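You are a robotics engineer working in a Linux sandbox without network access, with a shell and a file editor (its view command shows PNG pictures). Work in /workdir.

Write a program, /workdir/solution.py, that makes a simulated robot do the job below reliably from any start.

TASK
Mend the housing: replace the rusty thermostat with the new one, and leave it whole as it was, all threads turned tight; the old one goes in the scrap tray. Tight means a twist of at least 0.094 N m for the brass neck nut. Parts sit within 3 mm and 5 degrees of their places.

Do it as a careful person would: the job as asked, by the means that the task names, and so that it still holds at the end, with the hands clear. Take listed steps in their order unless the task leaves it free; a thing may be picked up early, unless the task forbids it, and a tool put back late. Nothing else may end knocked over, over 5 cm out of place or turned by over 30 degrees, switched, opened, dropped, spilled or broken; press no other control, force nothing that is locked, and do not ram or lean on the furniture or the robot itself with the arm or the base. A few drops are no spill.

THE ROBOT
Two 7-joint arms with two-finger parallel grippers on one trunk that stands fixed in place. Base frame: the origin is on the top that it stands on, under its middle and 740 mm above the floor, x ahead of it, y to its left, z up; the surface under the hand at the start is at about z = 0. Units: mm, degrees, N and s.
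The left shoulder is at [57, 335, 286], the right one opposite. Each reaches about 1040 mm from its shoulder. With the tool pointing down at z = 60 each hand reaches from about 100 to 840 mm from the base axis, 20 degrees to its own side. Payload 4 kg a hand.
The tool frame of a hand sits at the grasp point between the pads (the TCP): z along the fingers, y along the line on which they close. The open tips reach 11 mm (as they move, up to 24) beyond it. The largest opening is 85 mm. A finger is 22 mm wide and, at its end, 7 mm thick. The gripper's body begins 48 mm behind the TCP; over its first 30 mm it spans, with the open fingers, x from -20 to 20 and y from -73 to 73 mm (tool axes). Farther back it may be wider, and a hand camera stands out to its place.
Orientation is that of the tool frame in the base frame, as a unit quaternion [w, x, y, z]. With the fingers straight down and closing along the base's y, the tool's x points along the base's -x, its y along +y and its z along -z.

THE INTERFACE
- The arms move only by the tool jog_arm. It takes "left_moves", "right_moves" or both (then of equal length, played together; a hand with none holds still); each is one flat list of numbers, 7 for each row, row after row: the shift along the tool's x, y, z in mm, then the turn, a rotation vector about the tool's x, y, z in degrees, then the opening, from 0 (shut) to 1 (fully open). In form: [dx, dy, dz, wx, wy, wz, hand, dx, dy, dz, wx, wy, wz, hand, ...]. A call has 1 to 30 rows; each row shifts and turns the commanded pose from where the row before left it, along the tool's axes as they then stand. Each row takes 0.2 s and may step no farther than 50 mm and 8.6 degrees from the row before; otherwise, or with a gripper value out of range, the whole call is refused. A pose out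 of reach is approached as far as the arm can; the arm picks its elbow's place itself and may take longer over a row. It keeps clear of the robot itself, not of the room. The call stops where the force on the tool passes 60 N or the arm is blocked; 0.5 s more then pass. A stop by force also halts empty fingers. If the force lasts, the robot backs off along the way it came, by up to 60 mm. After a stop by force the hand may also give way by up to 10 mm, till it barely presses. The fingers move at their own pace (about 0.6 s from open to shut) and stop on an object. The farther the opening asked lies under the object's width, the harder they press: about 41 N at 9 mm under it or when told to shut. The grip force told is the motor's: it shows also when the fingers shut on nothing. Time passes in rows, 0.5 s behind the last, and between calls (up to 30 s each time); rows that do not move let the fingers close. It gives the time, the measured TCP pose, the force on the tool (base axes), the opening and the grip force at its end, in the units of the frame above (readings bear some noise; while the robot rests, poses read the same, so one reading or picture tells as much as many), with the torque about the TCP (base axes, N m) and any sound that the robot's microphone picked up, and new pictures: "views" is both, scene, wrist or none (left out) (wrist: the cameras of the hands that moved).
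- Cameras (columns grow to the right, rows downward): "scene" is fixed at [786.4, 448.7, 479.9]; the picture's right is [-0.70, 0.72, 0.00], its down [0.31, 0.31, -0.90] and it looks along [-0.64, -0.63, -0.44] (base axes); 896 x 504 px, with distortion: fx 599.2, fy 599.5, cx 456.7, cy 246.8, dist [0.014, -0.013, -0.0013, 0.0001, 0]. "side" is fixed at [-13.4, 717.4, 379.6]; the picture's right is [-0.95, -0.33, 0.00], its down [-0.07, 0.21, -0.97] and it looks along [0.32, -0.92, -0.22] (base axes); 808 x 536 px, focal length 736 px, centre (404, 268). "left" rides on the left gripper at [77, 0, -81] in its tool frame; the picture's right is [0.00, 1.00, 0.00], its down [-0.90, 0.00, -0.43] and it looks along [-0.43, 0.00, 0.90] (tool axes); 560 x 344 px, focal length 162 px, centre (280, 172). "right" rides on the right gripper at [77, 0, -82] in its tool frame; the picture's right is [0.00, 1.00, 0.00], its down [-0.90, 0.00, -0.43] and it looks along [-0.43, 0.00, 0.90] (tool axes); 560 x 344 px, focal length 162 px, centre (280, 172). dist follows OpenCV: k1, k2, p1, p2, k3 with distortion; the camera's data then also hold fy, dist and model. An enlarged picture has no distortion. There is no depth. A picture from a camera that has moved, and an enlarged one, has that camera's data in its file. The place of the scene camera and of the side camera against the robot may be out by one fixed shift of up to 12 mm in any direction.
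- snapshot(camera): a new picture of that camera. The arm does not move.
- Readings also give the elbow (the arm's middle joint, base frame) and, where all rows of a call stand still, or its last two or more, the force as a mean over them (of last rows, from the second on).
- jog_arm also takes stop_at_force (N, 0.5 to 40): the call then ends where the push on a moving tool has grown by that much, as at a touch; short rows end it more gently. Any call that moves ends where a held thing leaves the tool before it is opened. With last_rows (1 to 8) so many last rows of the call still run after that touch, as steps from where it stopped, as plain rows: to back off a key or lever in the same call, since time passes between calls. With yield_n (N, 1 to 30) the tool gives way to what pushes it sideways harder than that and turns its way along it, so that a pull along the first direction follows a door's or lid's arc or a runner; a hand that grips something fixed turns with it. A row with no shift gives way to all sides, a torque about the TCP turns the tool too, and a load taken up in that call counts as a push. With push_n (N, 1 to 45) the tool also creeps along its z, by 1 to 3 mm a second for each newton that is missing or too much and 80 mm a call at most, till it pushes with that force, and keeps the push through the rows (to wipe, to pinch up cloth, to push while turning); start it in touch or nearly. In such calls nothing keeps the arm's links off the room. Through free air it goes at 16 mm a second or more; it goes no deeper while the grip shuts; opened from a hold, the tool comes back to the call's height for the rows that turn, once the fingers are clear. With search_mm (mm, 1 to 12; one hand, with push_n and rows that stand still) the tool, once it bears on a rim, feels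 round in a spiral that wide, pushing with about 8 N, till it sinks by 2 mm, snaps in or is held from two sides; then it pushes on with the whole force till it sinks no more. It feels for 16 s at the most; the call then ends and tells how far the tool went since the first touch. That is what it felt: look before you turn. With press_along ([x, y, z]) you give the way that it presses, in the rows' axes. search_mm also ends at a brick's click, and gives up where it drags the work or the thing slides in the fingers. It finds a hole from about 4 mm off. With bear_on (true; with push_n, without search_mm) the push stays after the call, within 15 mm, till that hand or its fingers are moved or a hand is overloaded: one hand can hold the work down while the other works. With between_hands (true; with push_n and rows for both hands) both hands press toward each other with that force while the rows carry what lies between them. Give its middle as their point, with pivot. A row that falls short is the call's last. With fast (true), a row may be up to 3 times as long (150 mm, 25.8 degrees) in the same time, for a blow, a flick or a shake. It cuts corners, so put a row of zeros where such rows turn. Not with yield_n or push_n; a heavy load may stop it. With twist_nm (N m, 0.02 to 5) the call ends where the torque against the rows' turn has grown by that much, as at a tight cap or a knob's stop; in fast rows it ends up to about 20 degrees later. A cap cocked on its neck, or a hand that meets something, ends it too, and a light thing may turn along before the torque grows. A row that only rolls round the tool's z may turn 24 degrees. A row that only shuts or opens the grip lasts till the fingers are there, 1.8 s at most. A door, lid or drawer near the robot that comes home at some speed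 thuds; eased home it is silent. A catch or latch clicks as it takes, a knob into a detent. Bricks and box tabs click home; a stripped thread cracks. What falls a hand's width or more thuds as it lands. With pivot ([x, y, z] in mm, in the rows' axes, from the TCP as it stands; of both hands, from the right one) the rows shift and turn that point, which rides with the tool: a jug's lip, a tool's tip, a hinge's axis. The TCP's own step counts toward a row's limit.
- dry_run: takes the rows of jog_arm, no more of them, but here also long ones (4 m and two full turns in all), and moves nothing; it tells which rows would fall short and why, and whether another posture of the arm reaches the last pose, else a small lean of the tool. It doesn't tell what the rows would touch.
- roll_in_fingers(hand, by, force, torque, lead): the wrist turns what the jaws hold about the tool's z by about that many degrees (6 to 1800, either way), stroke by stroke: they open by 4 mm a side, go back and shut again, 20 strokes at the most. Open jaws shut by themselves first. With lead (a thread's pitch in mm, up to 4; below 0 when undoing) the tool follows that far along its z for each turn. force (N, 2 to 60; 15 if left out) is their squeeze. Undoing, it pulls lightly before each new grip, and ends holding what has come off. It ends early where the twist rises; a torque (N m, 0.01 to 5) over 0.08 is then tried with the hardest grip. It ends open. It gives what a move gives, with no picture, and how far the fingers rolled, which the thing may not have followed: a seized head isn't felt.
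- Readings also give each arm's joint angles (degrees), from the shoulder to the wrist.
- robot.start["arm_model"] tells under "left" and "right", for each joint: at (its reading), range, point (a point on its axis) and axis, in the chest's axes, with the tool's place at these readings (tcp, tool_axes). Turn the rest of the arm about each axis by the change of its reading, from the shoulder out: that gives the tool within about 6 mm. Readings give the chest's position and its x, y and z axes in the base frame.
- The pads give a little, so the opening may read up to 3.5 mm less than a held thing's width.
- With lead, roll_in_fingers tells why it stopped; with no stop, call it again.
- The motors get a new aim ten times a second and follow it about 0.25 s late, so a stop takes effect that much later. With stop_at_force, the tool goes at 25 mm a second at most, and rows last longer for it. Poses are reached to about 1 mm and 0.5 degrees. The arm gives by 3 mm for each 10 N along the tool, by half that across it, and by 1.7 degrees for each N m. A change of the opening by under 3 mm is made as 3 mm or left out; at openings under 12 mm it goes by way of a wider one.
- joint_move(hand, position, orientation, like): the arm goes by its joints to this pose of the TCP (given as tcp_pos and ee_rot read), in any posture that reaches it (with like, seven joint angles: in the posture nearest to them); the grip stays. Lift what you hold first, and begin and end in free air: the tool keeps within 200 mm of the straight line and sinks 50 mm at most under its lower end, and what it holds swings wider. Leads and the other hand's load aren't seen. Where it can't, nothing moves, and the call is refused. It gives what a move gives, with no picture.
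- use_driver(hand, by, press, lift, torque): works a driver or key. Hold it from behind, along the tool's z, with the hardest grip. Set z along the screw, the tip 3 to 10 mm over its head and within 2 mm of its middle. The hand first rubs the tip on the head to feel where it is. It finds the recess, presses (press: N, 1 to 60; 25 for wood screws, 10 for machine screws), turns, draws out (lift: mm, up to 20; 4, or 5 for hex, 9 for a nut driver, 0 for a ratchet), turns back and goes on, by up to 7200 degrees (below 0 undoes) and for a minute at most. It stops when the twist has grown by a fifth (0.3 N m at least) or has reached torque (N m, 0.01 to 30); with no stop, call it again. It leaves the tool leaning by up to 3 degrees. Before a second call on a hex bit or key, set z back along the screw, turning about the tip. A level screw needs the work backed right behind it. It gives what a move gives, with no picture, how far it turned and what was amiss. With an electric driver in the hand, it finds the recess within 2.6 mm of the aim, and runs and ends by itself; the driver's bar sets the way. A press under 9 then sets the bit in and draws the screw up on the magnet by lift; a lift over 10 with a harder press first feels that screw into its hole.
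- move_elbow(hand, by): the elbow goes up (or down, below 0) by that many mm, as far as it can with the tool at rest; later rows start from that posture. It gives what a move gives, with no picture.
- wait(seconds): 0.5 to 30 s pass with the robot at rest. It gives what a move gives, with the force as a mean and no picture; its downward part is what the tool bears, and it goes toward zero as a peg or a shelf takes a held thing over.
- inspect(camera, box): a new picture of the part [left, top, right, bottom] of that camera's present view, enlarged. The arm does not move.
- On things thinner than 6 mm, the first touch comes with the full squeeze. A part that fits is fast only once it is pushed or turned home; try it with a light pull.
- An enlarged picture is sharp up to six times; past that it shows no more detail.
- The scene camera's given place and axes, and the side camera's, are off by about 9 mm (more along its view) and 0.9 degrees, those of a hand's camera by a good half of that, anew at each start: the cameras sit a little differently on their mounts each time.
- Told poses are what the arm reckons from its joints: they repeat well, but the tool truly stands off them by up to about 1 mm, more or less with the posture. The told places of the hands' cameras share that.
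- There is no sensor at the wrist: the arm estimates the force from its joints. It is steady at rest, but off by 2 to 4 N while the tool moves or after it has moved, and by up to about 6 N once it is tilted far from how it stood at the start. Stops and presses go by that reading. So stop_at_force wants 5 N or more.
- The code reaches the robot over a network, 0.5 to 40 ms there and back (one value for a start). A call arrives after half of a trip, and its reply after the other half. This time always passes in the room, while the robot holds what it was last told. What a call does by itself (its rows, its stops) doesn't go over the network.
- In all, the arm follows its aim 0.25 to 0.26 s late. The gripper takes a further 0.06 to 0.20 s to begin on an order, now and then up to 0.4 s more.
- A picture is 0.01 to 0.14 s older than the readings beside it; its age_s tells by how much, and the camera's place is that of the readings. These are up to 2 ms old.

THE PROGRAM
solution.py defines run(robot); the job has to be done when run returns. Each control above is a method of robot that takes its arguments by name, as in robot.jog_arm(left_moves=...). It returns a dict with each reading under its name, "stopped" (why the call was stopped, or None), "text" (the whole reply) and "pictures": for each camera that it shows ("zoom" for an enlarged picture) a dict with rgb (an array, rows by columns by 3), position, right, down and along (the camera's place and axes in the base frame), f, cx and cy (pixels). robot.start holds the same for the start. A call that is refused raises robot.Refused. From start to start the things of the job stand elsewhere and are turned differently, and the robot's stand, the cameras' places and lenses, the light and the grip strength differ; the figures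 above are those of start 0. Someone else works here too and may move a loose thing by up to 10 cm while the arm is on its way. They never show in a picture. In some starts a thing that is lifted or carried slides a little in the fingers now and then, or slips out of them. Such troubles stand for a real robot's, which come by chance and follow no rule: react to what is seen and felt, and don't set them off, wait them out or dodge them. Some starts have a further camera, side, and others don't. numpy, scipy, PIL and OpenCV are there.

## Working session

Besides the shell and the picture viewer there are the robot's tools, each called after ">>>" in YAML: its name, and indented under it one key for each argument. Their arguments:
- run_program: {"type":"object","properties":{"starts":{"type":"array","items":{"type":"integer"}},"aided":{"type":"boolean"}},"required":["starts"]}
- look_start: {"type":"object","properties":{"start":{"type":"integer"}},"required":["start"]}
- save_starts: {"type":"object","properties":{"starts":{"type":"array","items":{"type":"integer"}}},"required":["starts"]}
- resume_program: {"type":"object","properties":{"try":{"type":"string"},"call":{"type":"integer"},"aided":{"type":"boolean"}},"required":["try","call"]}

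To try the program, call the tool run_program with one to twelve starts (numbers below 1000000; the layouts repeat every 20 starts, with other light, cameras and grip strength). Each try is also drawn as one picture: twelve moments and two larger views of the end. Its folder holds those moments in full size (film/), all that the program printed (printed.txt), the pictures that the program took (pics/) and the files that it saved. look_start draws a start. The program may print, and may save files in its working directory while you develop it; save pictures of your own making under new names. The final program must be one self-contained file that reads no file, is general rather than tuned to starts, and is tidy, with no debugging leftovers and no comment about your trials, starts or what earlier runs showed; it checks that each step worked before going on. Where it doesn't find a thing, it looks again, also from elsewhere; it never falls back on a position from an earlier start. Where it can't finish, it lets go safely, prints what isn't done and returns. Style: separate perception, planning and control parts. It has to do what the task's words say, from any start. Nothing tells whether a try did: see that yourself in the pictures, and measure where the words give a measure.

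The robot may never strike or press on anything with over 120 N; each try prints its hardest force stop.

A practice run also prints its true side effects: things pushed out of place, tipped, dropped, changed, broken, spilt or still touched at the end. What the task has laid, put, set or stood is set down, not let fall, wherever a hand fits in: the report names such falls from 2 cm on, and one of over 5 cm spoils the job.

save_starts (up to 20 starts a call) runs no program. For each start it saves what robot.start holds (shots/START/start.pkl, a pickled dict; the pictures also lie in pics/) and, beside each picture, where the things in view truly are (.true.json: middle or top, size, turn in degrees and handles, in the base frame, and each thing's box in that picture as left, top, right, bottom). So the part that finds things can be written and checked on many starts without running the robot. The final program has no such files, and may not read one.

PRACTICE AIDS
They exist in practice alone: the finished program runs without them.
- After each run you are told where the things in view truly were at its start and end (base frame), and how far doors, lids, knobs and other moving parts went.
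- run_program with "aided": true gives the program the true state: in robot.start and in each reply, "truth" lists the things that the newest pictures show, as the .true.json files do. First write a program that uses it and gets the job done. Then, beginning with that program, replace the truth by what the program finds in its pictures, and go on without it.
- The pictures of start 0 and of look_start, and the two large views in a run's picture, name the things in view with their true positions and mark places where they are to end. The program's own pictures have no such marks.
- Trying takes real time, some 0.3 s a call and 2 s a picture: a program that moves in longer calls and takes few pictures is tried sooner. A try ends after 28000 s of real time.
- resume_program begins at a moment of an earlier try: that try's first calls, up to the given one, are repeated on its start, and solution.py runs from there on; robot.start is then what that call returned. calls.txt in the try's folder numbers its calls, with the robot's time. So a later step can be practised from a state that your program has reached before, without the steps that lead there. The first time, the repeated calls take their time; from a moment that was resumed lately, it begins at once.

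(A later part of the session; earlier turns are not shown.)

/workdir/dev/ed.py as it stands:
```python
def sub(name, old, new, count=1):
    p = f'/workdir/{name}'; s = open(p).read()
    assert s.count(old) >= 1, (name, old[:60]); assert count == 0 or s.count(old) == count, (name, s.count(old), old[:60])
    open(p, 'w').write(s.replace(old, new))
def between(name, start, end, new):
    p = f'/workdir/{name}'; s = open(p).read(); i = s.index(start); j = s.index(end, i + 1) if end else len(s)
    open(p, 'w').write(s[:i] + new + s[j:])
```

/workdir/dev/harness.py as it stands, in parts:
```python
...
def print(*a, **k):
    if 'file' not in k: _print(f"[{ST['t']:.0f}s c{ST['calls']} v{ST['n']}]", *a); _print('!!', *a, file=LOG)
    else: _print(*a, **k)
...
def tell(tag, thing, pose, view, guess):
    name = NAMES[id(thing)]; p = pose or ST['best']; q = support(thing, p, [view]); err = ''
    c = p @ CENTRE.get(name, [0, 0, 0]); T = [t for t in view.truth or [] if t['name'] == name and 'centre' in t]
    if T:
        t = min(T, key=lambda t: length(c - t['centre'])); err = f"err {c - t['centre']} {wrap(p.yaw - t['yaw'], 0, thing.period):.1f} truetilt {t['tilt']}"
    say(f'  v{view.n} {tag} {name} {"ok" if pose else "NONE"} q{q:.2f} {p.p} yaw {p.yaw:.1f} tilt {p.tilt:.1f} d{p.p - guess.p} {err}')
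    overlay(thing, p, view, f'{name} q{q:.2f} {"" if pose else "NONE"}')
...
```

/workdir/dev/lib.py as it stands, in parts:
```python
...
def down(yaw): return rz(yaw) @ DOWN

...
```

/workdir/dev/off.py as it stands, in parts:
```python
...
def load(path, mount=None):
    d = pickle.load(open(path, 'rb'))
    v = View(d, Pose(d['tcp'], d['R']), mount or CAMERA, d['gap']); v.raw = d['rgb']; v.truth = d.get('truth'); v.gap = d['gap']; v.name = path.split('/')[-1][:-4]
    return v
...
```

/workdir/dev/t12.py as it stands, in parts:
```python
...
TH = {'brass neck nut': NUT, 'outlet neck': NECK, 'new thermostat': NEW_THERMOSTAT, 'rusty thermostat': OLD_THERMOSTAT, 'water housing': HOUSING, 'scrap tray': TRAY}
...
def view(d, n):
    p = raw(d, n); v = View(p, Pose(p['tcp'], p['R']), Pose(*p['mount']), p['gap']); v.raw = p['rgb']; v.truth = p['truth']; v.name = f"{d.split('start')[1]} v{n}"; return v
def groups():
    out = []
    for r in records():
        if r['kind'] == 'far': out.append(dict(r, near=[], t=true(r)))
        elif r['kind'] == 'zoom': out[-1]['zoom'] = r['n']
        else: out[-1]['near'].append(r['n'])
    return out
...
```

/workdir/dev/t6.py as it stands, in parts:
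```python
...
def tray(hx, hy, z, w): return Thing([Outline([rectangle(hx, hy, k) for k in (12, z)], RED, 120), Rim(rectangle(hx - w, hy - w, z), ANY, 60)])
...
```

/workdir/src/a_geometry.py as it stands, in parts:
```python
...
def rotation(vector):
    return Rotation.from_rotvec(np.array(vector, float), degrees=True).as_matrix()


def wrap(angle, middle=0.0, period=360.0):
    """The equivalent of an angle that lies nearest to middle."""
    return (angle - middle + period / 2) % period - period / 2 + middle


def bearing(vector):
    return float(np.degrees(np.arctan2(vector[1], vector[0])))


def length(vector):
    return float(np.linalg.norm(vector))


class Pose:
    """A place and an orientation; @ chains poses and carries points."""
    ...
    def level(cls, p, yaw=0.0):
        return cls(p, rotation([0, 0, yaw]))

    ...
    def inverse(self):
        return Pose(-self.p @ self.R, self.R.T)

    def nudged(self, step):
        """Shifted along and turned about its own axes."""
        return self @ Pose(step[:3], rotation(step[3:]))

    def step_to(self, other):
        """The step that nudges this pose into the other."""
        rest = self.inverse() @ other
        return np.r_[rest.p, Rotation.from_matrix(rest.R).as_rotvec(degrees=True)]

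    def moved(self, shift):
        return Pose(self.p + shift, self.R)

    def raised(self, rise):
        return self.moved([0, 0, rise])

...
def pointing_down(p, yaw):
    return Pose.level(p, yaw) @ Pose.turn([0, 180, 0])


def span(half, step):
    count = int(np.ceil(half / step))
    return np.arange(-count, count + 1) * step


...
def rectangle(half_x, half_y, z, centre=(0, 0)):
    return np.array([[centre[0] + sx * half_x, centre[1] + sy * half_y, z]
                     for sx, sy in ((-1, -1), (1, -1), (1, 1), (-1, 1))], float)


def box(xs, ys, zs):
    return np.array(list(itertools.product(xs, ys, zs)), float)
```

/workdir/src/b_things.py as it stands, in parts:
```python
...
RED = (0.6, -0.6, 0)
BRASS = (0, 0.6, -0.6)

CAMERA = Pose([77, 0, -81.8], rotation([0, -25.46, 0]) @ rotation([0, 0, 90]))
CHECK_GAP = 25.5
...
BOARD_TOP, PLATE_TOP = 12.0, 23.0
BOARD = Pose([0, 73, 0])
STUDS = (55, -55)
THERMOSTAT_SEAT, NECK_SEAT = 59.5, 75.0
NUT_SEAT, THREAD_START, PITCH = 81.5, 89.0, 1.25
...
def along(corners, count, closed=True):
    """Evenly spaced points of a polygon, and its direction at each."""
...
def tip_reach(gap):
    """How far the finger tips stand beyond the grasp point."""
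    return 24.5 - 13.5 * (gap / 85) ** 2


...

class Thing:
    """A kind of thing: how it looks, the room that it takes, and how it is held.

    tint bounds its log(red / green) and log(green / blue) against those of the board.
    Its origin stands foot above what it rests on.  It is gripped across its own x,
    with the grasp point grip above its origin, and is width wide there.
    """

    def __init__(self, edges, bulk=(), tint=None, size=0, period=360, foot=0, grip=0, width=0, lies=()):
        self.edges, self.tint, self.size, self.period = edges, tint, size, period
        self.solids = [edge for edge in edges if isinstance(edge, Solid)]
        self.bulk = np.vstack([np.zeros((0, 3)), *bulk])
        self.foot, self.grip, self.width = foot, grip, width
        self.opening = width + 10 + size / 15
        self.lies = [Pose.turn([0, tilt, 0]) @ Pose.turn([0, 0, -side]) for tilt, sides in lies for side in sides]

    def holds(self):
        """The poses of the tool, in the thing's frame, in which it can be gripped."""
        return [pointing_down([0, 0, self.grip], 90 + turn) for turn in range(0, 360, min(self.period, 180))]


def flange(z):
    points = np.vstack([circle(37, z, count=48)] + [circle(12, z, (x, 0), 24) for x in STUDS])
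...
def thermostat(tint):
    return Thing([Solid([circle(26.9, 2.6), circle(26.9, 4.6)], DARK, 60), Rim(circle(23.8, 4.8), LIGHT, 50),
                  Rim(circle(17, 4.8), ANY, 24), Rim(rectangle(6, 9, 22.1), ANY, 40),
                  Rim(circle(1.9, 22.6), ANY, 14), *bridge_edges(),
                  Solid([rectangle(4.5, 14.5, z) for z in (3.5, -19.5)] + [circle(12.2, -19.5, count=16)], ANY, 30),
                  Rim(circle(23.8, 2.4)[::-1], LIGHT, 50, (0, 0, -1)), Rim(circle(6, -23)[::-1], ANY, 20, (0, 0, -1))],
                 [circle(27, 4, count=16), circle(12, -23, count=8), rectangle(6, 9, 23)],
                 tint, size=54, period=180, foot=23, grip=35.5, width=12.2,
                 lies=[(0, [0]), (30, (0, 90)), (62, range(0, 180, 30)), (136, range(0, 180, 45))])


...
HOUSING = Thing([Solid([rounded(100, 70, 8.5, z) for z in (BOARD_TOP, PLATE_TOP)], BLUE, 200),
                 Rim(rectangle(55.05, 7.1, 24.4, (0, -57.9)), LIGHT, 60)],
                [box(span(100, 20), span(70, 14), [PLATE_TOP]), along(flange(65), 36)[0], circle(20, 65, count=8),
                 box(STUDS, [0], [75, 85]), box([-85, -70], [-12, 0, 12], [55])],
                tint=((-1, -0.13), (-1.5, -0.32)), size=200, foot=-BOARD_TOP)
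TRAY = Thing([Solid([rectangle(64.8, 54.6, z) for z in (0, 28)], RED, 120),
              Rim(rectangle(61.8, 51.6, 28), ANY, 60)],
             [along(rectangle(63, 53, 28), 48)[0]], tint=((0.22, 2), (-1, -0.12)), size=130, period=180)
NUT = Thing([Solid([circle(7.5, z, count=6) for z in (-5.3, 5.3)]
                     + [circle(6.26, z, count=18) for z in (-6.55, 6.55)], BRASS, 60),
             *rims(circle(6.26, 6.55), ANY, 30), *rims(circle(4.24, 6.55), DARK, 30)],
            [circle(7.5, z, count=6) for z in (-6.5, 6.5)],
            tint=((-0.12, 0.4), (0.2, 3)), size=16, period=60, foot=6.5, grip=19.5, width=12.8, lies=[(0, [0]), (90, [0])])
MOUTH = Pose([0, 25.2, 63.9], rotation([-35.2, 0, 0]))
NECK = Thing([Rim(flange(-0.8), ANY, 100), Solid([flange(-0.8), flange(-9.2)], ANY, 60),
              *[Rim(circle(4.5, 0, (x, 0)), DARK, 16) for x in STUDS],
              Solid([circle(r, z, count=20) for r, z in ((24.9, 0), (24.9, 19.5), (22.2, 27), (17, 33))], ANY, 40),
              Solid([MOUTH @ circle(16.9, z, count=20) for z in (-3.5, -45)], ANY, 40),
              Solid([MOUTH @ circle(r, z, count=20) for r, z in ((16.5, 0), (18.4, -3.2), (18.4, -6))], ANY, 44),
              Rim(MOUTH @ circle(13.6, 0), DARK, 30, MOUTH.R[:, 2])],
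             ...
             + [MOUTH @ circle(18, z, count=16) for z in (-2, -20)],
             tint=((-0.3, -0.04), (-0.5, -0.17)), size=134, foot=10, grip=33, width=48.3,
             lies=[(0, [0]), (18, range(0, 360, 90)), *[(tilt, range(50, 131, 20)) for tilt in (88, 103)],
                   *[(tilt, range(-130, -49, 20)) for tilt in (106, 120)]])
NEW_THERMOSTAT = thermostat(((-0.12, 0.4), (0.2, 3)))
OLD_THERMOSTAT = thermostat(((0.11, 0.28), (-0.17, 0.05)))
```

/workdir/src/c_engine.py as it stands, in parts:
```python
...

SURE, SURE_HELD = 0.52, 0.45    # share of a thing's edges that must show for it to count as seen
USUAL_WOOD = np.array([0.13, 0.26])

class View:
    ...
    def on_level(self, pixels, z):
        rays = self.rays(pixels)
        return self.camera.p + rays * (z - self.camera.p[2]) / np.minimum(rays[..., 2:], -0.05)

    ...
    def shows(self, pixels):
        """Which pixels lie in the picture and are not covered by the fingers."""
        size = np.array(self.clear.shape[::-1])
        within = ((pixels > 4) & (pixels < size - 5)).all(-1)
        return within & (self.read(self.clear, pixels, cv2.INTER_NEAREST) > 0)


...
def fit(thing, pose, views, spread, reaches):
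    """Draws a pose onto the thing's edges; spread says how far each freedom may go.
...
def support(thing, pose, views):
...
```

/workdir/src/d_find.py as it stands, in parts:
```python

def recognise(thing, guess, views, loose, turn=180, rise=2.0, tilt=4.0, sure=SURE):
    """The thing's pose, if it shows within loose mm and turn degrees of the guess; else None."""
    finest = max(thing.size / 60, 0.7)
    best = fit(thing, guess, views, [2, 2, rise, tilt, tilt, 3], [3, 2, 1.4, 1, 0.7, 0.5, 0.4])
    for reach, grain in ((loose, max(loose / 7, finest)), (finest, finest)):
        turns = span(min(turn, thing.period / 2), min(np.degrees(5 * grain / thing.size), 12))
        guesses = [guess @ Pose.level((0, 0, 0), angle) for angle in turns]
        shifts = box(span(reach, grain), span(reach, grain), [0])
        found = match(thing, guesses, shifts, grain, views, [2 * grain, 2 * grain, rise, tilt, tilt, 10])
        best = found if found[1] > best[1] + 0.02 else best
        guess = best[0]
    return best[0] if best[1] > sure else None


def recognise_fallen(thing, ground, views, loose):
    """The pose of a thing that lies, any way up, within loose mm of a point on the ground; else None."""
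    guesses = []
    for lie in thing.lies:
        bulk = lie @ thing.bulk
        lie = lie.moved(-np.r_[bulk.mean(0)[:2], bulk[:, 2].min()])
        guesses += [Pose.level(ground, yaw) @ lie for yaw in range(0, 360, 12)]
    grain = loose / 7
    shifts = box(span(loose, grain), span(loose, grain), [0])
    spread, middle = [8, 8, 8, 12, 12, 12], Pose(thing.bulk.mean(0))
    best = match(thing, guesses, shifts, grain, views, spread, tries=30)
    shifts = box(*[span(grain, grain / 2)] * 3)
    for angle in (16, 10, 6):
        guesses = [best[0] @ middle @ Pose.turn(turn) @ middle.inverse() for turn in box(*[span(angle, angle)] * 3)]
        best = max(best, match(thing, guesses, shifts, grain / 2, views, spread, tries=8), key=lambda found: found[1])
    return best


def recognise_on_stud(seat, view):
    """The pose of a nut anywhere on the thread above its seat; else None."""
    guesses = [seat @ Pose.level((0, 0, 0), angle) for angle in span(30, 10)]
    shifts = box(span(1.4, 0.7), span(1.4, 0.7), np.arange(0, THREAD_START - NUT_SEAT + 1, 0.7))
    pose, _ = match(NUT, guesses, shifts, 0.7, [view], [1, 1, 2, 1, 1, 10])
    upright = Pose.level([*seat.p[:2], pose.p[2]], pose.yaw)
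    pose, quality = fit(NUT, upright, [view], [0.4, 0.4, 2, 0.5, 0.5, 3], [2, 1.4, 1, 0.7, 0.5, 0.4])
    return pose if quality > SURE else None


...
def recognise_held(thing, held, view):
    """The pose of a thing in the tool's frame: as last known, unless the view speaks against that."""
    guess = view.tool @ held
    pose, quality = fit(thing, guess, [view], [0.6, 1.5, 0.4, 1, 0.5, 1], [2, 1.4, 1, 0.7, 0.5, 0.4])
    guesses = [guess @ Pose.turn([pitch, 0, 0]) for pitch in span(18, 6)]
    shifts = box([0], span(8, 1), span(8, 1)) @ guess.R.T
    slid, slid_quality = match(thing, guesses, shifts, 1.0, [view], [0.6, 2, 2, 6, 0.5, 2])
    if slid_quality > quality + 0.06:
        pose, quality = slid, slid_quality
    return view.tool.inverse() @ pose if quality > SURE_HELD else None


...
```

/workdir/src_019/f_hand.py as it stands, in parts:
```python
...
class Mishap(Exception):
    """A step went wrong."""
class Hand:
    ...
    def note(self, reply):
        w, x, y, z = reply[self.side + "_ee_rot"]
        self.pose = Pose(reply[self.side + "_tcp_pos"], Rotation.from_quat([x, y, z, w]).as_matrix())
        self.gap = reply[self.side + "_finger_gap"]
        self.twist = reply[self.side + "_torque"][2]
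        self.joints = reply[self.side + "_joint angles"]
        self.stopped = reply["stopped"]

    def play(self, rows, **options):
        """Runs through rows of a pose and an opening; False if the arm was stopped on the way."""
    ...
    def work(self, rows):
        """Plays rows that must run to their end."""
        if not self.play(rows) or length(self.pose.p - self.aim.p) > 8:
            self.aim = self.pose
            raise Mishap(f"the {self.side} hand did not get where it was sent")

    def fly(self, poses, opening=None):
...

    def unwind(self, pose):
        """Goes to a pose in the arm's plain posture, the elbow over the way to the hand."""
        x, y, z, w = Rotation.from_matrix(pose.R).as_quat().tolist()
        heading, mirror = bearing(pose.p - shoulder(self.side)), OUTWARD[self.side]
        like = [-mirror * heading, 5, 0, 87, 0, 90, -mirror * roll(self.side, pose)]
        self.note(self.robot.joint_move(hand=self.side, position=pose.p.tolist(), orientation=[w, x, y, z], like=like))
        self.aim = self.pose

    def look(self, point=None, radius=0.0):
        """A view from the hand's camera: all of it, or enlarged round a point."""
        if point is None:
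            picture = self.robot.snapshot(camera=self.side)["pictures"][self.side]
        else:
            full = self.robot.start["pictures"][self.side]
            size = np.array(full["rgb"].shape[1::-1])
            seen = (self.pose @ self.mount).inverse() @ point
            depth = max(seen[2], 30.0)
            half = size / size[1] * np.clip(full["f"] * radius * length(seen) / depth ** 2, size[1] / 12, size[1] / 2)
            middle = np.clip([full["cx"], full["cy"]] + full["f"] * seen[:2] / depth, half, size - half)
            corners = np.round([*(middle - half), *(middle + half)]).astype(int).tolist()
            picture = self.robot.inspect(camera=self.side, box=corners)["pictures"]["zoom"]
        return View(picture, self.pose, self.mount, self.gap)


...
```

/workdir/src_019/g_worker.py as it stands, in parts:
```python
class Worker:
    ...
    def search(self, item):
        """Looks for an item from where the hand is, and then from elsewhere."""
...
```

```bash
cd /workdir/dev; sed -i 's/for z in (-3.5, -45)\]/for z in (-3.5, -42)]/' ../src/b_things.py; cat > t16.py <<'EOF'
from t12 import *
res = {}
for d in sorted(glob.glob('/workdir/runs/019_start*')):
    for l in open(d + '/log.txt'):
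        m = re.search(r'v(\d+) (see|held|stud) ([a-z ]+) (ok|NONE) q([\d.]+) \[(.*?)\] yaw (\S+) tilt (\S+)', l)
        if not m or m[3] in ('water housing', 'scrap tray') or m[4] != 'ok': continue
        th = TH[m[3]]; v = view(d, int(m[1])); p = Pose.level([float(x) for x in m[6].split()], float(m[7]))
        pose, q = fit(th, p, [v], [1, 1, 1, 4, 4, 2], [2, 1.4, 1, .7, .5, .4])
        far = length(v.camera.p - p.p) > 250
        res.setdefault((m[3], m[2] + ('far' if far else '')), []).append((float(m[5]), q, *(pose.p - p.p), pose.tilt - float(m[8])))
for k in sorted(res):
    a = np.array(res[k]); print(k, len(a), 'old', np.percentile(a[:, 0], [0, 10, 50]), 'new', np.percentile(a[:, 1], [0, 10, 50]), 'shift', a[:, 2:].mean(0), abs(a[:, 2:]).max(0))
print('upright hypothesis on fallen things')
res = {}
for g in groups():
    t = g['t']; th = TH[g['name']]; c = np.array(t['centre'])
    if t['tilt'] in (0, 180) or t['tilt'] < 20: continue
    for n in [g['zoom']] + g['near']:
        v = view(g['dir'], n); guess = Pose([c[0], c[1], c[2] if th is not NECK else 22])
        p = recognise(th, guess, [v], th.size / 4 + 6, sure=0)
        res.setdefault((g['name'][-4:], n == g['zoom']), []).append(f"{support(th, p, [v]):.2f}({t['tilt']}/{p.tilt:.0f})")
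for k in res: print(k, *res[k])
EOF
python t16.py
```

```text
('brass neck nut', 'held') 93 old [0.73 0.82 0.87] new [0.73 0.82 0.87] shift [-0.01  0.05 -0.05  0.06] [0.21 0.2  0.26 0.59]
('brass neck nut', 'see') 49 old [0.9  0.95 0.96] new [0.91 0.94 0.96] shift [ 0.01 -0.02  0.03 -0.01] [0.09 0.08 0.18 0.21]
('brass neck nut', 'seefar') 3 old [0.9  0.9  0.92] new [0.9  0.9  0.91] shift [-0.01 -0.   -0.01  0.04] [0.01 0.04 0.02 0.2 ]
('brass neck nut', 'stud') 70 old [0.84 0.86 0.9 ] new [0.84 0.86 0.9 ] shift [ 0.01 -0.02  0.06  0.22] [0.14 0.13 0.29 0.49]
('new thermostat', 'held') 23 old [0.75 0.78 0.83] new [0.74 0.77 0.82] shift [-0.03 -0.01 -0.07  0.14] [0.2  0.14 0.32 1.6 ]
('new thermostat', 'see') 22 old [0.71 0.72 0.79] new [0.71 0.72 0.79] shift [-0.    0.02 -0.07  0.  ] [0.07 0.08 0.17 0.18]
('new thermostat', 'seefar') 12 old [0.77 0.79 0.82] new [0.73 0.76 0.8 ] shift [-0.01 -0.03 -0.03  0.01] [0.05 0.1  0.13 0.2 ]
('outlet neck', 'held') 45 old [0.55 0.6  0.64] new [0.42 0.67 0.74] shift [ 0.   -0.01  0.02 -0.14] [0.44 0.7  0.38 4.23]
('outlet neck', 'see') 45 old [0.69 0.7  0.73] new [0.65 0.71 0.75] shift [-0.01 -0.01  0.02  0.01] [0.15 0.16 0.22 0.14]
('rusty thermostat', 'held') 22 old [0.71 0.73 0.78] new [0.73 0.74 0.79] shift [-0.01  0.01 -0.04  0.06] [0.12 0.12 0.41 0.25]
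('rusty thermostat', 'see') 22 old [0.66 0.68 0.76] new [0.66 0.68 0.76] shift [ 0.02  0.01 -0.06 -0.  ] [0.1  0.09 0.13 0.07]
upright hypothesis on fallen things
(' nut', True) 0.36(90/0) 0.35(90/1) 0.39(90/1) 0.42(90/1) 0.44(90/1) 0.46(90/0) 0.36(90/1) 0.43(90/1) 0.38(90/1) 0.28(90/1) 0.38(90/0)
(' nut', False) 0.44(90/1) 0.35(90/0) 0.53(90/1) 0.53(90/1) 0.39(90/0) 0.50(90/3) 0.47(90/0) 0.42(90/1) 0.47(90/2) 0.50(90/1) 0.48(90/2) 0.53(90/2) 0.46(90/1) 0.38(90/1) 0.45(90/1) 0.47(90/1)
('stat', True) 0.26(136/2) 0.23(30/1) 0.33(62/2) 0.32(62/3) 0.32(62/1) 0.28(30/2) 0.21(22/0) 0.38(30/5) 0.33(62/5)
('stat', False) 0.20(136/1) 0.34(136/2) 0.25(30/1) 0.31(30/1) 0.31(62/4) 0.24(62/1) 0.35(62/1) 0.36(62/2) 0.34(62/1) 0.33(62/1) 0.30(30/2) 0.27(30/1) 0.23(22/2) 0.33(22/1) 0.24(30/0) 0.29(30/1) 0.29(62/1) 0.22(62/1)
('neck', True) 0.23(88/2) 0.23(104/1) 0.35(121/0) 0.21(102/2)
('neck', False) 0.21(88/2) 0.23(88/2) 0.27(104/2) 0.30(104/1) 0.25(102/2) 0.27(102/1)
```

```bash
cd /workdir; grep -B11 -A12 "does not go into" runs/019_start109/log.txt | grep -v "force on the tool changed\|held step" | sed 's/truetilt/tt/; s/  */ /g' | cut -c1-170; echo; grep -B10 -A16 "did not touch down" runs/019_start117/log.txt | grep -v "force on the tool changed\|joints\|NOTE" | sed 's/truetilt/tt/; s/  */ /g' | cut -c1-170
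```

```text
[377s c159] v37 held new thermostat ok q0.88 [262.8 57.4 65.4] yaw 32.4 tilt 0.3 d[ 0. -0.1 0.2] err [ 0.8 -0.6 -0.6] -0.6 tt 1
[382s c160] go l [531. -33.2 134.7] yaw 89.9 off [ 0.4 0.2 -0.4] gap 12.0 j [36 47 -4 67 3 66 50]
[382s c161] v38 see water housing ok q0.98 [530.3 -34.1 -0.2] yaw -0.1 tilt 0.0 d[-0.1 -0.6 -0.2] err [ 0.3 -1.1 -0.7] -0.1 tt 0
[382s c162] v39 held new thermostat ok q0.79 [531. -33.2 99.4] yaw -0.2 tilt 0.1 d[ 0. -0.1 0.1] err [-0. -1.2 -0.6] -0.2 tt 1
[386s c164] creep short 12.5 l [531. -34.6 99.1] yaw 89.9 off [ 0.7 -0.5 -0. ] gap 12.0 j [36 50 -2 69 2 62 51]
[386s c164] lower high 4.5
[396s c165] stop: stopped in row 3 (left hand): it sank and bears again, or is held from two sides; the commanded pose is now th
[396s c165] feel_for_hole l [530.7 -32.5 98.8] yaw 90.7 off [0. 0. 0.] gap 12.0 j [36 49 -3 71 2 60 50]
!! While trying to fit the new thermostat: the new thermostat does not go into its place
[397s c166] creep short 0.0 l [530. -32.3 123.7] yaw 90.7 off [-0.7 0.2 -0.1] gap 12.0 j [36 47 -3 70 2 63 50]
[398s c167] go l [529.2 -33.7 135.7] yaw 90.2 off [-0.6 0.2 0.1] gap 12.0 j [36 47 -3 68 3 65 50]
[398s c168] v40 see water housing ok q0.98 [530.2 -33.6 -0.3] yaw -0.0 tilt 0.0 d[-0.1 0.5 -0.3] err [ 0.2 -0.6 -0.8] -0.0 tt 0
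[398s c169] v41 held new thermostat ok q0.82 [529.4 -33.8 96.6] yaw 0.3 tilt 0.3 d[-0. 0.1 -3.9] err [ 0.4 -0.8 -0.4] 0.3 tt 0
[403s c171] creep short 8.3 l [530.3 -33.7 98.6] yaw 89.8 off [ 0.2 -0.3 0. ] gap 12.0 j [36 49 -4 70 3 60 51]
[403s c171] lower high 0.3
[404s c172] jaws 26 gap 26.0 force 0.1
[405s c174] v42 see new thermostat ok q0.74 [530.4 -33.8 59.7] yaw -0.1 tilt 0.1 d[-0.1 0.3 0.2] err [ 0.4 -0.8 0.7] -0.1 tt 0
[405s c175] v43 see water housing ok q0.96 [530.4 -33.7 -0.2] yaw 0.0 tilt 0.0 d[ 0.2 -0.1 -0.2] err [ 0.4 -0.8 -0.7] 0.0 tt 0
[405s c175] ===== fit the outlet neck

[330s c125] jaws 0 gap 48.3 force 25.9
[331s c126] creep short 0.0 l [217.5 20.3 138.8] yaw -0.3 off [ 0.4 -0.2 1.1] gap 48.3 j [ 67 19 6 119 -3 42 120]
[331s c127] v28 held outlet neck ok q0.65 [217.6 20.3 105.7] yaw -90.3 tilt 0.1 d[ 0.1 -0. -0.1] err [-0.9 0.3 0.2] -0.3 tt 0
[331s c127] held step [ 0. 0.1 -0.1 0. -0. 0. ] [-0.1 -0. 33.1]
[335s c128] go l [364.9 -24.2 80.3] yaw -0.3 off [0.2 0.5 0.1] gap 47.7 j [ 54 37 7 100 -6 43 136]
[335s c129] v29 held outlet neck ok q0.57 [360.9 -24.2 46.6] yaw -91.5 tilt 8.1 d[-4.1 -0.1 -0.6] err [-2.2 1.6 4.7] -0.5 tt 10
[335s c129] held step [ 0.1 -4.1 -0.6 -8.1 -0. -1.3] [ 4. -0.1 33.7]
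[338s c131] creep short 14.7 l [363.9 -24.9 62.7] yaw 1.2 off [-0. 0.1 0. ] gap 47.7 j [ 62 37 13 107 -2 32 129]
[338s c131] lower high 6.7
!! While trying to take the outlet neck off: the outlet neck did not touch down where it should
[340s c132] creep short 0.0 l [363.7 -25. 87.9] yaw 1.2 off [-0.2 0. 0.2] gap 47.7 j [ 62 34 13 106 -2 36 128]
[344s c133] go l [309.3 20.6 340.5] yaw 0.0 off [-0.2 0.4 0.3] gap 47.7 j [ 61 12 13 87 -3 81 132]
[352s c136] go l [259.3 184.8 81.6] yaw 91.1 off [-0.3 0.2 0.4] gap 47.7 j [ 57 22 18 136 -1 28 50]
[352s c137] v31 held outlet neck ok q0.61 [258.9 188. 42.6] yaw 0.1 tilt 3.3 d[-0.4 2.5 -5.1] err [-0.9 2.3 -0. ] -0.9 tt 1
[352s c137] held step [-0.4 2.5 -5.1 -3.2 0.2 0.1] [ 2.2 0.2 39.1]
[356s c139] creep short 8.5 l [260.1 179.2 61.3] yaw 91.2 off [-0. -0.5 -0. ] gap 47.4 j [ 60 27 18 135 0 27 45]
[356s c139] lower high 0.5
[357s c140] jaws 67 gap 67.2 force 0.0
[358s c142] v32 see outlet neck ok q0.73 [259.4 183.4 22. ] yaw 0.9 tilt 0.2 d[-0.5 -1.3 -0.5] err [-0.6 -0. -0.5] -0.1 tt 0
[358s c142] ===== put the rusty thermostat in the scrap tray
[362s c143] go l [215.9 20.5 124.9] yaw -0.1 off [-0.4 -0. -0.1] gap 25.9 j [ 55 21 -10 120 6 39 111]
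[362s c144] v33 see rusty thermostat ok q0.73 [216.5 20.5 59.8] yaw -90.2 tilt 0.1 d[-0.1 0. 0.2] err [-0.5 0.5 0.8] -0.2 tt 0
[365s c146] creep short 0.0 l [216.6 20.4 95.5] yaw 0.0 off [ 0.1 -0.1 0.2] gap 25.6 j [ 57 25 -8 122 6 33 111]
[366s c147] jaws 0 gap 12.2 force 25.7
[368s c148] creep short 0.0 l [217. 20.5 125.7] yaw 0.0 off [ 0.5 -0. 0.4] gap 12.2 j [ 55 21 -10 120 5 39 112]
```

```bash
cd /workdir; python - <<'EOF'
import sys; sys.path.insert(0,'dev')
from ed import *
B='src/b_things.py'
between(B,'class Thing:','    def holds(self):','''class Thing:
    """A kind of thing: how it looks, the room that it takes, and how it is held.

    tint bounds its log(red / green) and log(green / blue) against those of the board,
    and it counts as seen when the share sure of its edges shows.
    Its origin stands foot above what it rests on.  It is gripped across its own x,
    with the grasp point grip above its origin, and is width wide there.
    Its waist, a height and a width, can be gripped from any side.
    lies are the ways in which it comes to rest: each a tilt, and the sides that may be down.
    """

    def __init__(self, edges, bulk=(), tint=None, sure=0.52, size=0, period=360,
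                 foot=0, grip=0, width=0, waist=None, lies=()):
        self.edges, self.tint, self.sure, self.size, self.period = edges, tint, sure, size, period
        self.solids = [edge for edge in edges if isinstance(edge, Solid)]
        self.bulk = np.vstack([np.zeros((0, 3)), *bulk])
        self.foot, self.grip, self.width, self.waist = foot, grip, width, waist
        self.spare = 10 + size / 15
        self.opening = width + self.spare
        self.lies = [Pose.turn([0, tilt, 0]) @ Pose.turn([0, 0, -side]) for tilt, sides in lies for side in sides]

''')
sub(B,"grip=35.5, width=12.2,","grip=35.5, width=12.2, waist=(3.6, 53),")
sub(B,"tint=((-0.12, 0.4), (0.2, 3)), size=16, period=60, foot=6.5, grip=19.5, width=12.8, lies=[(0, [0]), (90, [0])])",
 """tint=BRASS_TINT, sure=0.68, size=16, period=60, foot=6.5, grip=19.5, width=12.8, waist=(0, 14),
            lies=[(0, [0]), (90, [0])])""")
sub(B,"NEW_THERMOSTAT = thermostat(((-0.12, 0.4), (0.2, 3)))","NEW_THERMOSTAT = thermostat(BRASS_TINT)")
sub(B,"BRASS = (0, 0.6, -0.6)\n","BRASS = (0, 0.6, -0.6)\nBRASS_TINT = ((-0.12, 0.4), (0.2, 3))\n")
sub(B,"grip=33, width=48.3,","grip=33, width=48.3, waist=(16, 48.3),")
sub('src/c_engine.py','SURE, SURE_HELD = 0.52, 0.45    # share of a thing\'s edges that must show for it to count as seen\n','')
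D='src/d_find.py'
sub(D,"rise=2.0, tilt=4.0, sure=SURE):","rise=2.0, tilt=4.0, sure=None):")
sub(D,"best[1] > sure else None","best[1] > (sure or thing.sure) else None")
sub(D,"key=lambda found: found[1])\n    return best\n","key=lambda found: found[1])\n    return best[0] if best[1] > thing.sure else None\n")
sub(D,"pose if quality > SURE else None","pose if quality > 0.6 else None")
sub(D,"quality > SURE_HELD","quality > thing.sure - 0.07")
sub(D,"[0.6, 2, 2, 6, 0.5, 2])","[0.6, 2, 2, 6, 0.5, 2], tries=7)")
EOF
cat > src/e_plan.py <<'EOF'
# ---------------------------------------------------------------- planning

OUTWARD = {"left": 1, "right": -1}
UPPER_ARM, FOREARM, WRIST = 421.0, 314.3, 309.5
UNREACHABLE = 1000.0    # costs from here up mean that a pose is out of reach
ROOM = 12.0             # kept between the hand and everything else
LOW_THINGS = 46.0       # nothing that the program has no model of stands higher
CRUISE = 400.0          # a height at which the hand is above everything
LEANS = (-35.0, 60.0)   # how far the tool may lean near the board, with its camera down and up


class Item:
    def __init__(self, name, thing):
        self.name, self.thing, self.pose = name, thing, None

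    def __str__(self):
        return "the " + self.name

    @property
    def bulk(self):
        return self.pose @ self.thing.bulk


class Bench:
    """What is known of where things are."""

    def __init__(self):
        self.housing, self.tray = Item("housing", HOUSING), Item("scrap tray", TRAY)
        self.neck = Item("outlet neck", NECK)
        self.old, self.new = Item("rusty thermostat", OLD_THERMOSTAT), Item("new thermostat", NEW_THERMOSTAT)
        self.nuts = [Item("first nut", NUT), Item("second nut", NUT)]
        self.items = [self.housing, self.tray, self.neck, self.old, self.new, *self.nuts]
        self.board, self.wood, self.clutter = None, USUAL_WOOD, None

    def furnish(self, housing):
        """Takes the board and the fitted parts to be where the housing's pose puts them."""
        self.housing.pose, self.board = housing, housing @ BOARD
        self.neck.pose, self.old.pose = housing.raised(NECK_SEAT), housing.raised(THERMOSTAT_SEAT)
        for nut, stud in zip(self.nuts, STUDS):
            nut.pose = self.on_stud(stud, NUT_SEAT)

    def others(self, *without):
        return [item for item in self.items if item.pose and item not in without]

    def on_housing(self, item):
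        return bool(item.pose) and length((item.pose.p - self.housing.pose.p)[:2]) < 65 and item.pose.p[2] > 55

    def move_housing(self, pose):
        change = pose @ self.housing.pose.inverse()
        for item in filter(self.on_housing, self.items):
            item.pose = change @ item.pose
        self.housing.pose = pose

    def on_stud(self, stud, z, yaw=0.0):
        return Pose.level(self.housing.pose @ [stud, 0, z], yaw)

    def stud_under(self, pose):
        """The stud that a nut in this pose sits on, if any."""
        for stud in STUDS:
            if length((pose.p - self.on_stud(stud, 0).p)[:2]) < 2.5 and pose.p[2] < THREAD_START + 1.5:
                return stud
        return None

    def free_seats(self, item):
        """The places on the housing that an item could be in."""
        if item in self.nuts:
            taken = [self.stud_under(nut.pose) for nut in self.nuts if nut.pose and nut is not item]
            return [self.on_stud(stud, z) for stud in STUDS if stud not in taken for z in (THREAD_START, NUT_SEAT)]
        if item is self.neck:
            return [self.housing.pose.raised(NECK_SEAT + rise) for rise in (0, 20)]
        if item in (self.old, self.new) and not self.on_housing(self.neck):
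            return [self.housing.pose.raised(THERMOSTAT_SEAT)]
        return []

    def lookalikes(self, item):
        """The bulk of whatever else has an item's colour."""
        if item is self.neck:
            return [self.housing.bulk[HOUSING.bulk[:, 2] > PLATE_TOP]]
        return [other.bulk for other in self.others(item) if other.thing.tint == item.thing.tint]

    def obstacles(self, *without):
        """Points on everything that stands up from the board, the leaflet behind it included."""
        clouds = [item.bulk for item in self.others(*without)]
        if self.board:
            leaflet = box(span(320, 16), [163], np.arange(0, 280, 12))
            leaflet[:, 1] += 0.4 * leaflet[:, 2]
            clouds += [self.board @ leaflet, self.board @ box([-304, 304], span(140, 10), [40])]
        return np.vstack([np.zeros((0, 3)), *clouds])

    def skyline(self, *without):
        """How high the things stand that may not be where they were last seen."""
        if self.board and not all(item.pose for item in self.items):
            return 185.0
        loose = [item for item in self.others(self.housing, *without) if not self.on_housing(item)]
        return max([LOW_THINGS] + [item.bulk[:, 2].max() for item in loose])

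    def ground(self, view, pixel, rise):
        """The point of whatever lies under something that shows at a pixel, rise above it."""
        flange_top = NECK_SEAT if self.on_housing(self.neck) else NECK_SEAT - NECK.foot
        surfaces = [(self.housing.pose, 62, 12, flange_top), (self.housing.pose, 36, 28, flange_top),
                    (self.housing.pose, 100, 70, PLATE_TOP), (self.tray.pose, 62, 52, BOARD_TOP + 4),
                    (self.board, 310, 150, BOARD_TOP)]
        for frame, half_x, half_y, z in surfaces:
            point = view.on_level(pixel, z + rise) - [0, 0, rise]
            if frame and (abs(frame.inverse() @ point)[:2] < [half_x, half_y]).all():
                return point
        return view.on_level(pixel, rise) - [0, 0, rise]


def shoulder(side):
    return np.array([57, 335 * OUTWARD[side], 286.0])


def wrist(side, pose):
    """The way from the shoulder to the wrist."""
    return pose @ [0, 0, -WRIST] - shoulder(side)


def posture(side, pose):
    """The joint angles for a pose, with the elbow straight over the way to the wrist."""
    way, mirror = wrist(side, pose), OUTWARD[side]
    bend = np.arccos(np.clip((way @ way - UPPER_ARM ** 2 - FOREARM ** 2) / (2 * UPPER_ARM * FOREARM), -1, 1))
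    stoop = bearing([way[2], length(way[:2])]) - bearing([UPPER_ARM + FOREARM * np.cos(bend), FOREARM * np.sin(bend)])
    forearm = rotation([0, 0, bearing(way)]) @ rotation([0, stoop + np.degrees(bend), 0])
    rest = forearm.T @ pose.R @ rotation([0, 0, 180])
    twist = wrap(bearing(rest[:, 2]), 0, 180)
    rest = rotation([0, 0, -twist]) @ rest
    return [-mirror * bearing(way), stoop, 0.0, float(np.degrees(bend)), mirror * twist,
            bearing(rest[::-2, 2]), mirror * bearing(rest[1, 1::-1])]


def easy_yaw(side, point):
    """The tool's heading at which the wrist is in the middle of its roll."""
    return bearing(point - shoulder(side)) + 180


def roll(side, pose):
    return wrap(pose.yaw - easy_yaw(side, pose.p))


def strain(side, pose):
    """How awkward a pose is for an arm: 0 when easy, UNREACHABLE or more when out of reach."""
    way, joints = wrist(side, pose), posture(side, pose)
    margins = np.array([(718 - length(way)) / 50, (length(way[:2]) - 245) / 50, (139 - joints[3]) / 8,
                        (110 - abs(joints[5])) / 15, (160 - abs(joints[6])) / 55])
    return UNREACHABLE * (1 - margins.min()) if margins.min() < 0 else 10 * (np.maximum(1 - margins, 0) ** 2).sum()


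def within_reach(side, pose, slack=0.0):
    """The pose, drawn in toward the shoulder or pushed out from it as far as the arm needs."""
    way = wrist(side, pose)
    radius = np.clip(length(way[:2]), 235 + slack, np.sqrt((724 - slack) ** 2 - way[2] ** 2))
    return pose.moved(np.r_[way[:2] * (radius / length(way[:2]) - 1), 0])


def hand_boxes(gap, load=None):
    """Corners of boxes, in the tool's frame, that cover the hand and the points of its load."""
    tip, half = tip_reach(gap), gap / 2
    boxes = [([-22, -62 - gap / 8, -80], [22, 62 + gap / 8, -48]), ([-50, -45, -330], [45, 45, -78]),
             ([40, -28, -150], [102, 28, -70]), ([-20, -half - 30, -48], [20, half + 30, tip - 34]),
             ([-14, -half - 16, -48], [14, half + 16, tip - 8]), ([-11, -half - 8, -48], [11, half + 8, tip])]
    if load is not None:
        boxes.append((load.min(0), load.max(0)))
    return np.array(boxes, float)


def lowest(pose, boxes):
    return pose.p[2] + (boxes * pose.R[2]).min(1).sum(1).min()


def clearance(pose, boxes, cloud):
    """The least distance from the boxes to the cloud; below 0 where they overlap."""
    points = (pose.inverse() @ cloud)[:, None]
    beyond = np.maximum(boxes[:, 0] - points, points - boxes[:, 1])
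    return (np.linalg.norm(np.maximum(beyond, 0), axis=-1) + np.minimum(beyond.max(-1), 0)).min(initial=1000)


def hardship(side, pose, boxes, cloud):
    """What speaks against a pose: an awkward arm, and lack of room."""
    room = min(clearance(pose, boxes, cloud), lowest(pose, boxes[:3]) - BOARD_TOP)
    return strain(side, pose) + min(60 * max(1 - room / ROOM, 0) ** 2, UNREACHABLE / 2)


def line(start, goal, stride, turn=8.0):
    """Poses along the straight way to a goal."""
    step = start.step_to(goal)
    count = int(max(np.ceil(length(step[:3]) / stride), np.ceil(length(step[3:]) / turn), 1))
    return [start.nudged(step * (i + 1) / count) for i in range(count)]


def sweep(side, start, goal, stride):
    """Poses along an arc round the shoulder, which keeps the arm within its reach and its roll."""
    def terms(pose):
        away = pose.p - shoulder(side)
        lean = pointing_down(pose.p, pose.yaw).step_to(pose)[3:]
        return np.r_[length(away[:2]), bearing(away), pose.p[2], easy_yaw(side, pose.p) + roll(side, pose), lean]

    first, change = terms(start), terms(goal) - terms(start)
    way = length([change[0], (first[0] + max(change[0], 0)) * np.radians(change[1]), change[2]])
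    count = int(max(np.ceil(way / stride), np.ceil((abs(change[3]) + 1.5 * length(change[4:])) / 8), 1))
    poses = []
    for i in range(count + 1):
        radius, angle, z, yaw, *lean = first + change * i / count
        poses.append(pointing_down(Pose.level([*shoulder(side)[:2], z], angle) @ [radius, 0, 0], yaw) @ Pose.turn(lean))
    return poses


def route(side, start, goal, boxes, cloud, skyline, stride):
    """Up, across at the least height that clears everything, and down again."""
    height = max(max(pose.p[2], skyline + ROOM + pose.p[2] - lowest(pose, boxes)) for pose in (start, goal))
    while True:
        across = sweep(side, start.raised(height - start.p[2]), goal.raised(height - goal.p[2]), stride)
        if height > CRUISE or min(clearance(pose, boxes, cloud) for pose in across) > ROOM - 2:
            break
        height += 8
    marks = [within_reach(side, pose) for pose in line(start, across[0], stride) + across
             + line(across[-1], goal, stride / 2)[:-1]] + [goal]
    return [pose for here, there in zip([start] + marks, marks) for pose in line(here, there, 48, 8.2)]


def lean_to_right(held):
    """The tool's lean, camera up, at which a thing that it holds stands upright."""
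    return bearing([-held.R[2, 2], held.R[0, 2]])


def is_askew(thing, held):
    """Whether a thing is held too far from its plain hold to be fitted."""
    plain = [hold.step_to(held.inverse()) for hold in thing.holds()]
    return not any(length(step[:3]) < 9 and length(step[3:]) < 8 for step in plain)


def grips(thing, pose):
    """Each way to grip a thing: its drawback, the tool's pose and the width.

    Beside the plain holds there are leaning ones at its waist, for a thing that lies on its side or in a corner.
    """
    ways = [(0.0, pose @ hold, thing.width) for hold in thing.holds() if pose.tilt < 20]
    headings = [tool.yaw for _, tool, _ in ways] or [bearing(pose.R[:, 2]) + turn for turn in (0, 180)]
    height, width = thing.waist
    room = thing.foot + height - 1.2
    for heading, lean in itertools.product(headings, (0, 15, -15, 30, -30, 42, -42)):
        tool = pointing_down(pose @ [0, 0, height], heading) @ Pose.turn([0, lean, 0])
        righting = lean_to_right(tool.inverse() @ pose)
        aside = max(11 - room, 0) * np.sign(righting)
        corner = (11 - aside * np.sign(lean)) * abs(np.sin(np.radians(lean)))
        depth = min((room - corner) / np.cos(np.radians(lean)), 6)
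        if depth > 2.5:
            drawback = 40 + abs(righting - np.clip(righting, *LEANS)) + abs(lean) / 4
            ways.append((drawback, tool.nudged([aside, 0, depth - tip_reach(width), 0, 0, 0]), width))
    return ways


def set_on(spot, thing, held, boxes):
    """The pose in which to set a held thing on a spot: upright, or as nearly so as the tool can lean."""
    righting = lean_to_right(held)
    turned = spot @ held.inverse() @ Pose.turn([0, np.clip(righting, *LEANS) - righting, 0]) @ held
    pose = Pose(spot.p, turned.R)
    underside = min((pose @ thing.bulk)[:, 2].min(), lowest(pose @ held.inverse(), boxes[:6]))
    return pose.raised(spot.p[2] - thing.foot - underside)


def stroke_middle(side, housing, stud):
    """The tool's heading at mid-stroke on a nut: the fingers close square to the way to the spout."""
    inward = housing.yaw + bearing(MOUTH.p - [stud, 0, 0])
    place = housing @ [stud, 0, NUT_SEAT + NUT.grip]
    return min((inward, inward + 180), key=lambda yaw: (yaw != inward) + max(
        strain(side, pointing_down(place, yaw + end)) for end in (-40, 40)))


def free_spots(bench, item, start):
    """Poses on bare board for an item, with what speaks against each; the best come first."""
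    thing, board = item.thing, bench.board
    edge = board @ along(rectangle(298, 150, 0), 300)[0]
    taken = cKDTree(np.vstack([bench.clutter, edge, *[other.bulk for other in bench.others(item)]])[:, :2])
    places = board @ box(span(270, 15), span(120, 15), [BOARD_TOP + thing.foot])
    places = places[(abs(bench.housing.pose.inverse() @ places)[:, :2] > [100, 70]).any(1)]
    spots = []
    for turn in range(0, thing.period, 30 if thing is NUT else 90):
        ground = np.vstack([thing.bulk, [0, 0, 0]]) @ rotation([0, 0, board.yaw + turn]).T
        room = taken.query((places[:, None] + ground)[..., :2])[0].min(1)
        costs = np.maximum(30 - room, 0) + 0.08 * np.linalg.norm((places - start)[:, :2], axis=1)
        if bench.new.pose and thing is NECK:
            costs += 0.3 * np.maximum(150 - np.linalg.norm((places - bench.new.pose.p)[:, :2], axis=1), 0)
        spots += [(cost, Pose.level(place, board.yaw + turn)) for cost, place in zip(costs[room > 6], places[room > 6])]
    return sorted(spots, key=lambda spot: spot[0])
EOF
python - <<'EOF'
import sys; sys.path.insert(0,'dev')
from ed import *
F='src/f_hand.py'
sub(F,'''        if not self.play(rows) or length(self.pose.p - self.aim.p) > 8:
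            self.aim = self.pose
            raise Mishap(f"the {self.side} hand did not get where it was sent")
''','''        if not self.play(rows):
            raise Mishap(self.stopped.split(";")[0])
        miss = self.aim.step_to(self.pose)
        if length(miss[:3]) > 8 or length(miss[3:]) > 6:
            self.aim = self.pose
            raise Mishap(f"the {self.side} hand did not get where it was sent")
''')
between(F,'    def unwind(self, pose):','    def look(self','''    def is_twisted(self):
        """Whether the arm has strayed far from its plain posture."""
        return np.abs(np.subtract(self.joints, posture(self.side, self.pose)))[:3].max() > 55

    def unwind(self, pose):
        """Goes to a pose in the arm's plain posture."""
        x, y, z, w = Rotation.from_matrix(pose.R).as_quat().tolist()
        self.note(self.robot.joint_move(hand=self.side, position=pose.p.tolist(), orientation=[w, x, y, z],
                                        like=posture(self.side, pose)))
        self.aim = self.pose

''')
EOF
cat > dev/t17.py <<'EOF'
from off import *
for side, p, yaw, j in (('left', [589.8, 85, 38.3], 120.3, [25, 53, 0, 75, 0, 52, 35]), ('left', [412, 203.6, 375.8], 0, [-33.3, 23.7, -79.2, 83.5, 23.1, 91.4, 135.8]), ('right', [347.5, -144.4, 388.6], 0, [10.2, 4.9, -24.9, 86.9, 2.1, 88.7, 145.0]), ('left', [246.6, 199.6, 129.5], 89.4, [31, 8, -4, 139, 1, 33, 55])):
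    P = pointing_down(p, yaw); print(np.round(posture(side, P)), j, strain(side, P))
P = pointing_down([600, 50, 40], easy_yaw('left', np.array([600, 50, 40])))
for t in (0, 45, 90, 135):
  for lean in (-42, 30, 60):
    Q = pointing_down(P.p, P.yaw + t) @ Pose.turn([0, lean, 0]); print(t, lean, np.round(posture('left', Q)), round(strain('left', Q)))
EOF
cd dev; python t17.py
```

```text
[25. 53.  0. 74.  0. 53. 35.] [25, 53, 0, 75, 0, 52, 35] 0.0
[ 20.   9.   0.  84.   0.  87. 160.] [-33.3, 23.7, -79.2, 83.5, 23.1, 91.4, 135.8] 9.887022193912037
[ 33.   5.   0.  87.  -0.  89. 147.] [10.2, 4.9, -24.9, 86.9, 2.1, 88.7, 145.0] 5.756867447339964
[ 36.   8.   0. 139.   0.  33.  55.] [31, 8, -4, 139, 1, 33, 55] 1240.3296253919416
0 -42 [ 28.  91.   0.   0.   0. 131.   0.] 3050
0 30 [ 28.  46.   0. 104.  -0.   0.   0.] 0
0 60 [ 28.  58.   0. 124.   0. -62.  -0.] 0
45 -42 [ 17.  91.   0.   0. -26. 123. -42.] 2117
45 30 [  40.   50.    0.   92.   53.   32. -102.] 0
45 60 [ 52.  60.   0. 101. -80. -55.  21.] 0
90 -42 [  9.  67.   0.  57. -41.  76. -54.] 0
90 30 [  42.   62.    0.   62.   32.   68. -119.] 1
90 60 [  51.   78.    0.   47.   53.   90. -131.] 3
135 -42 [ 10.  52.   0.  98. -81.  37. -47.] 0
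135 30 [  36.   83.    0.   12.   18.  109. -141.] 1265
135 60 [  41.   96.    0.    0.   38.  133. -135.] 3238
```

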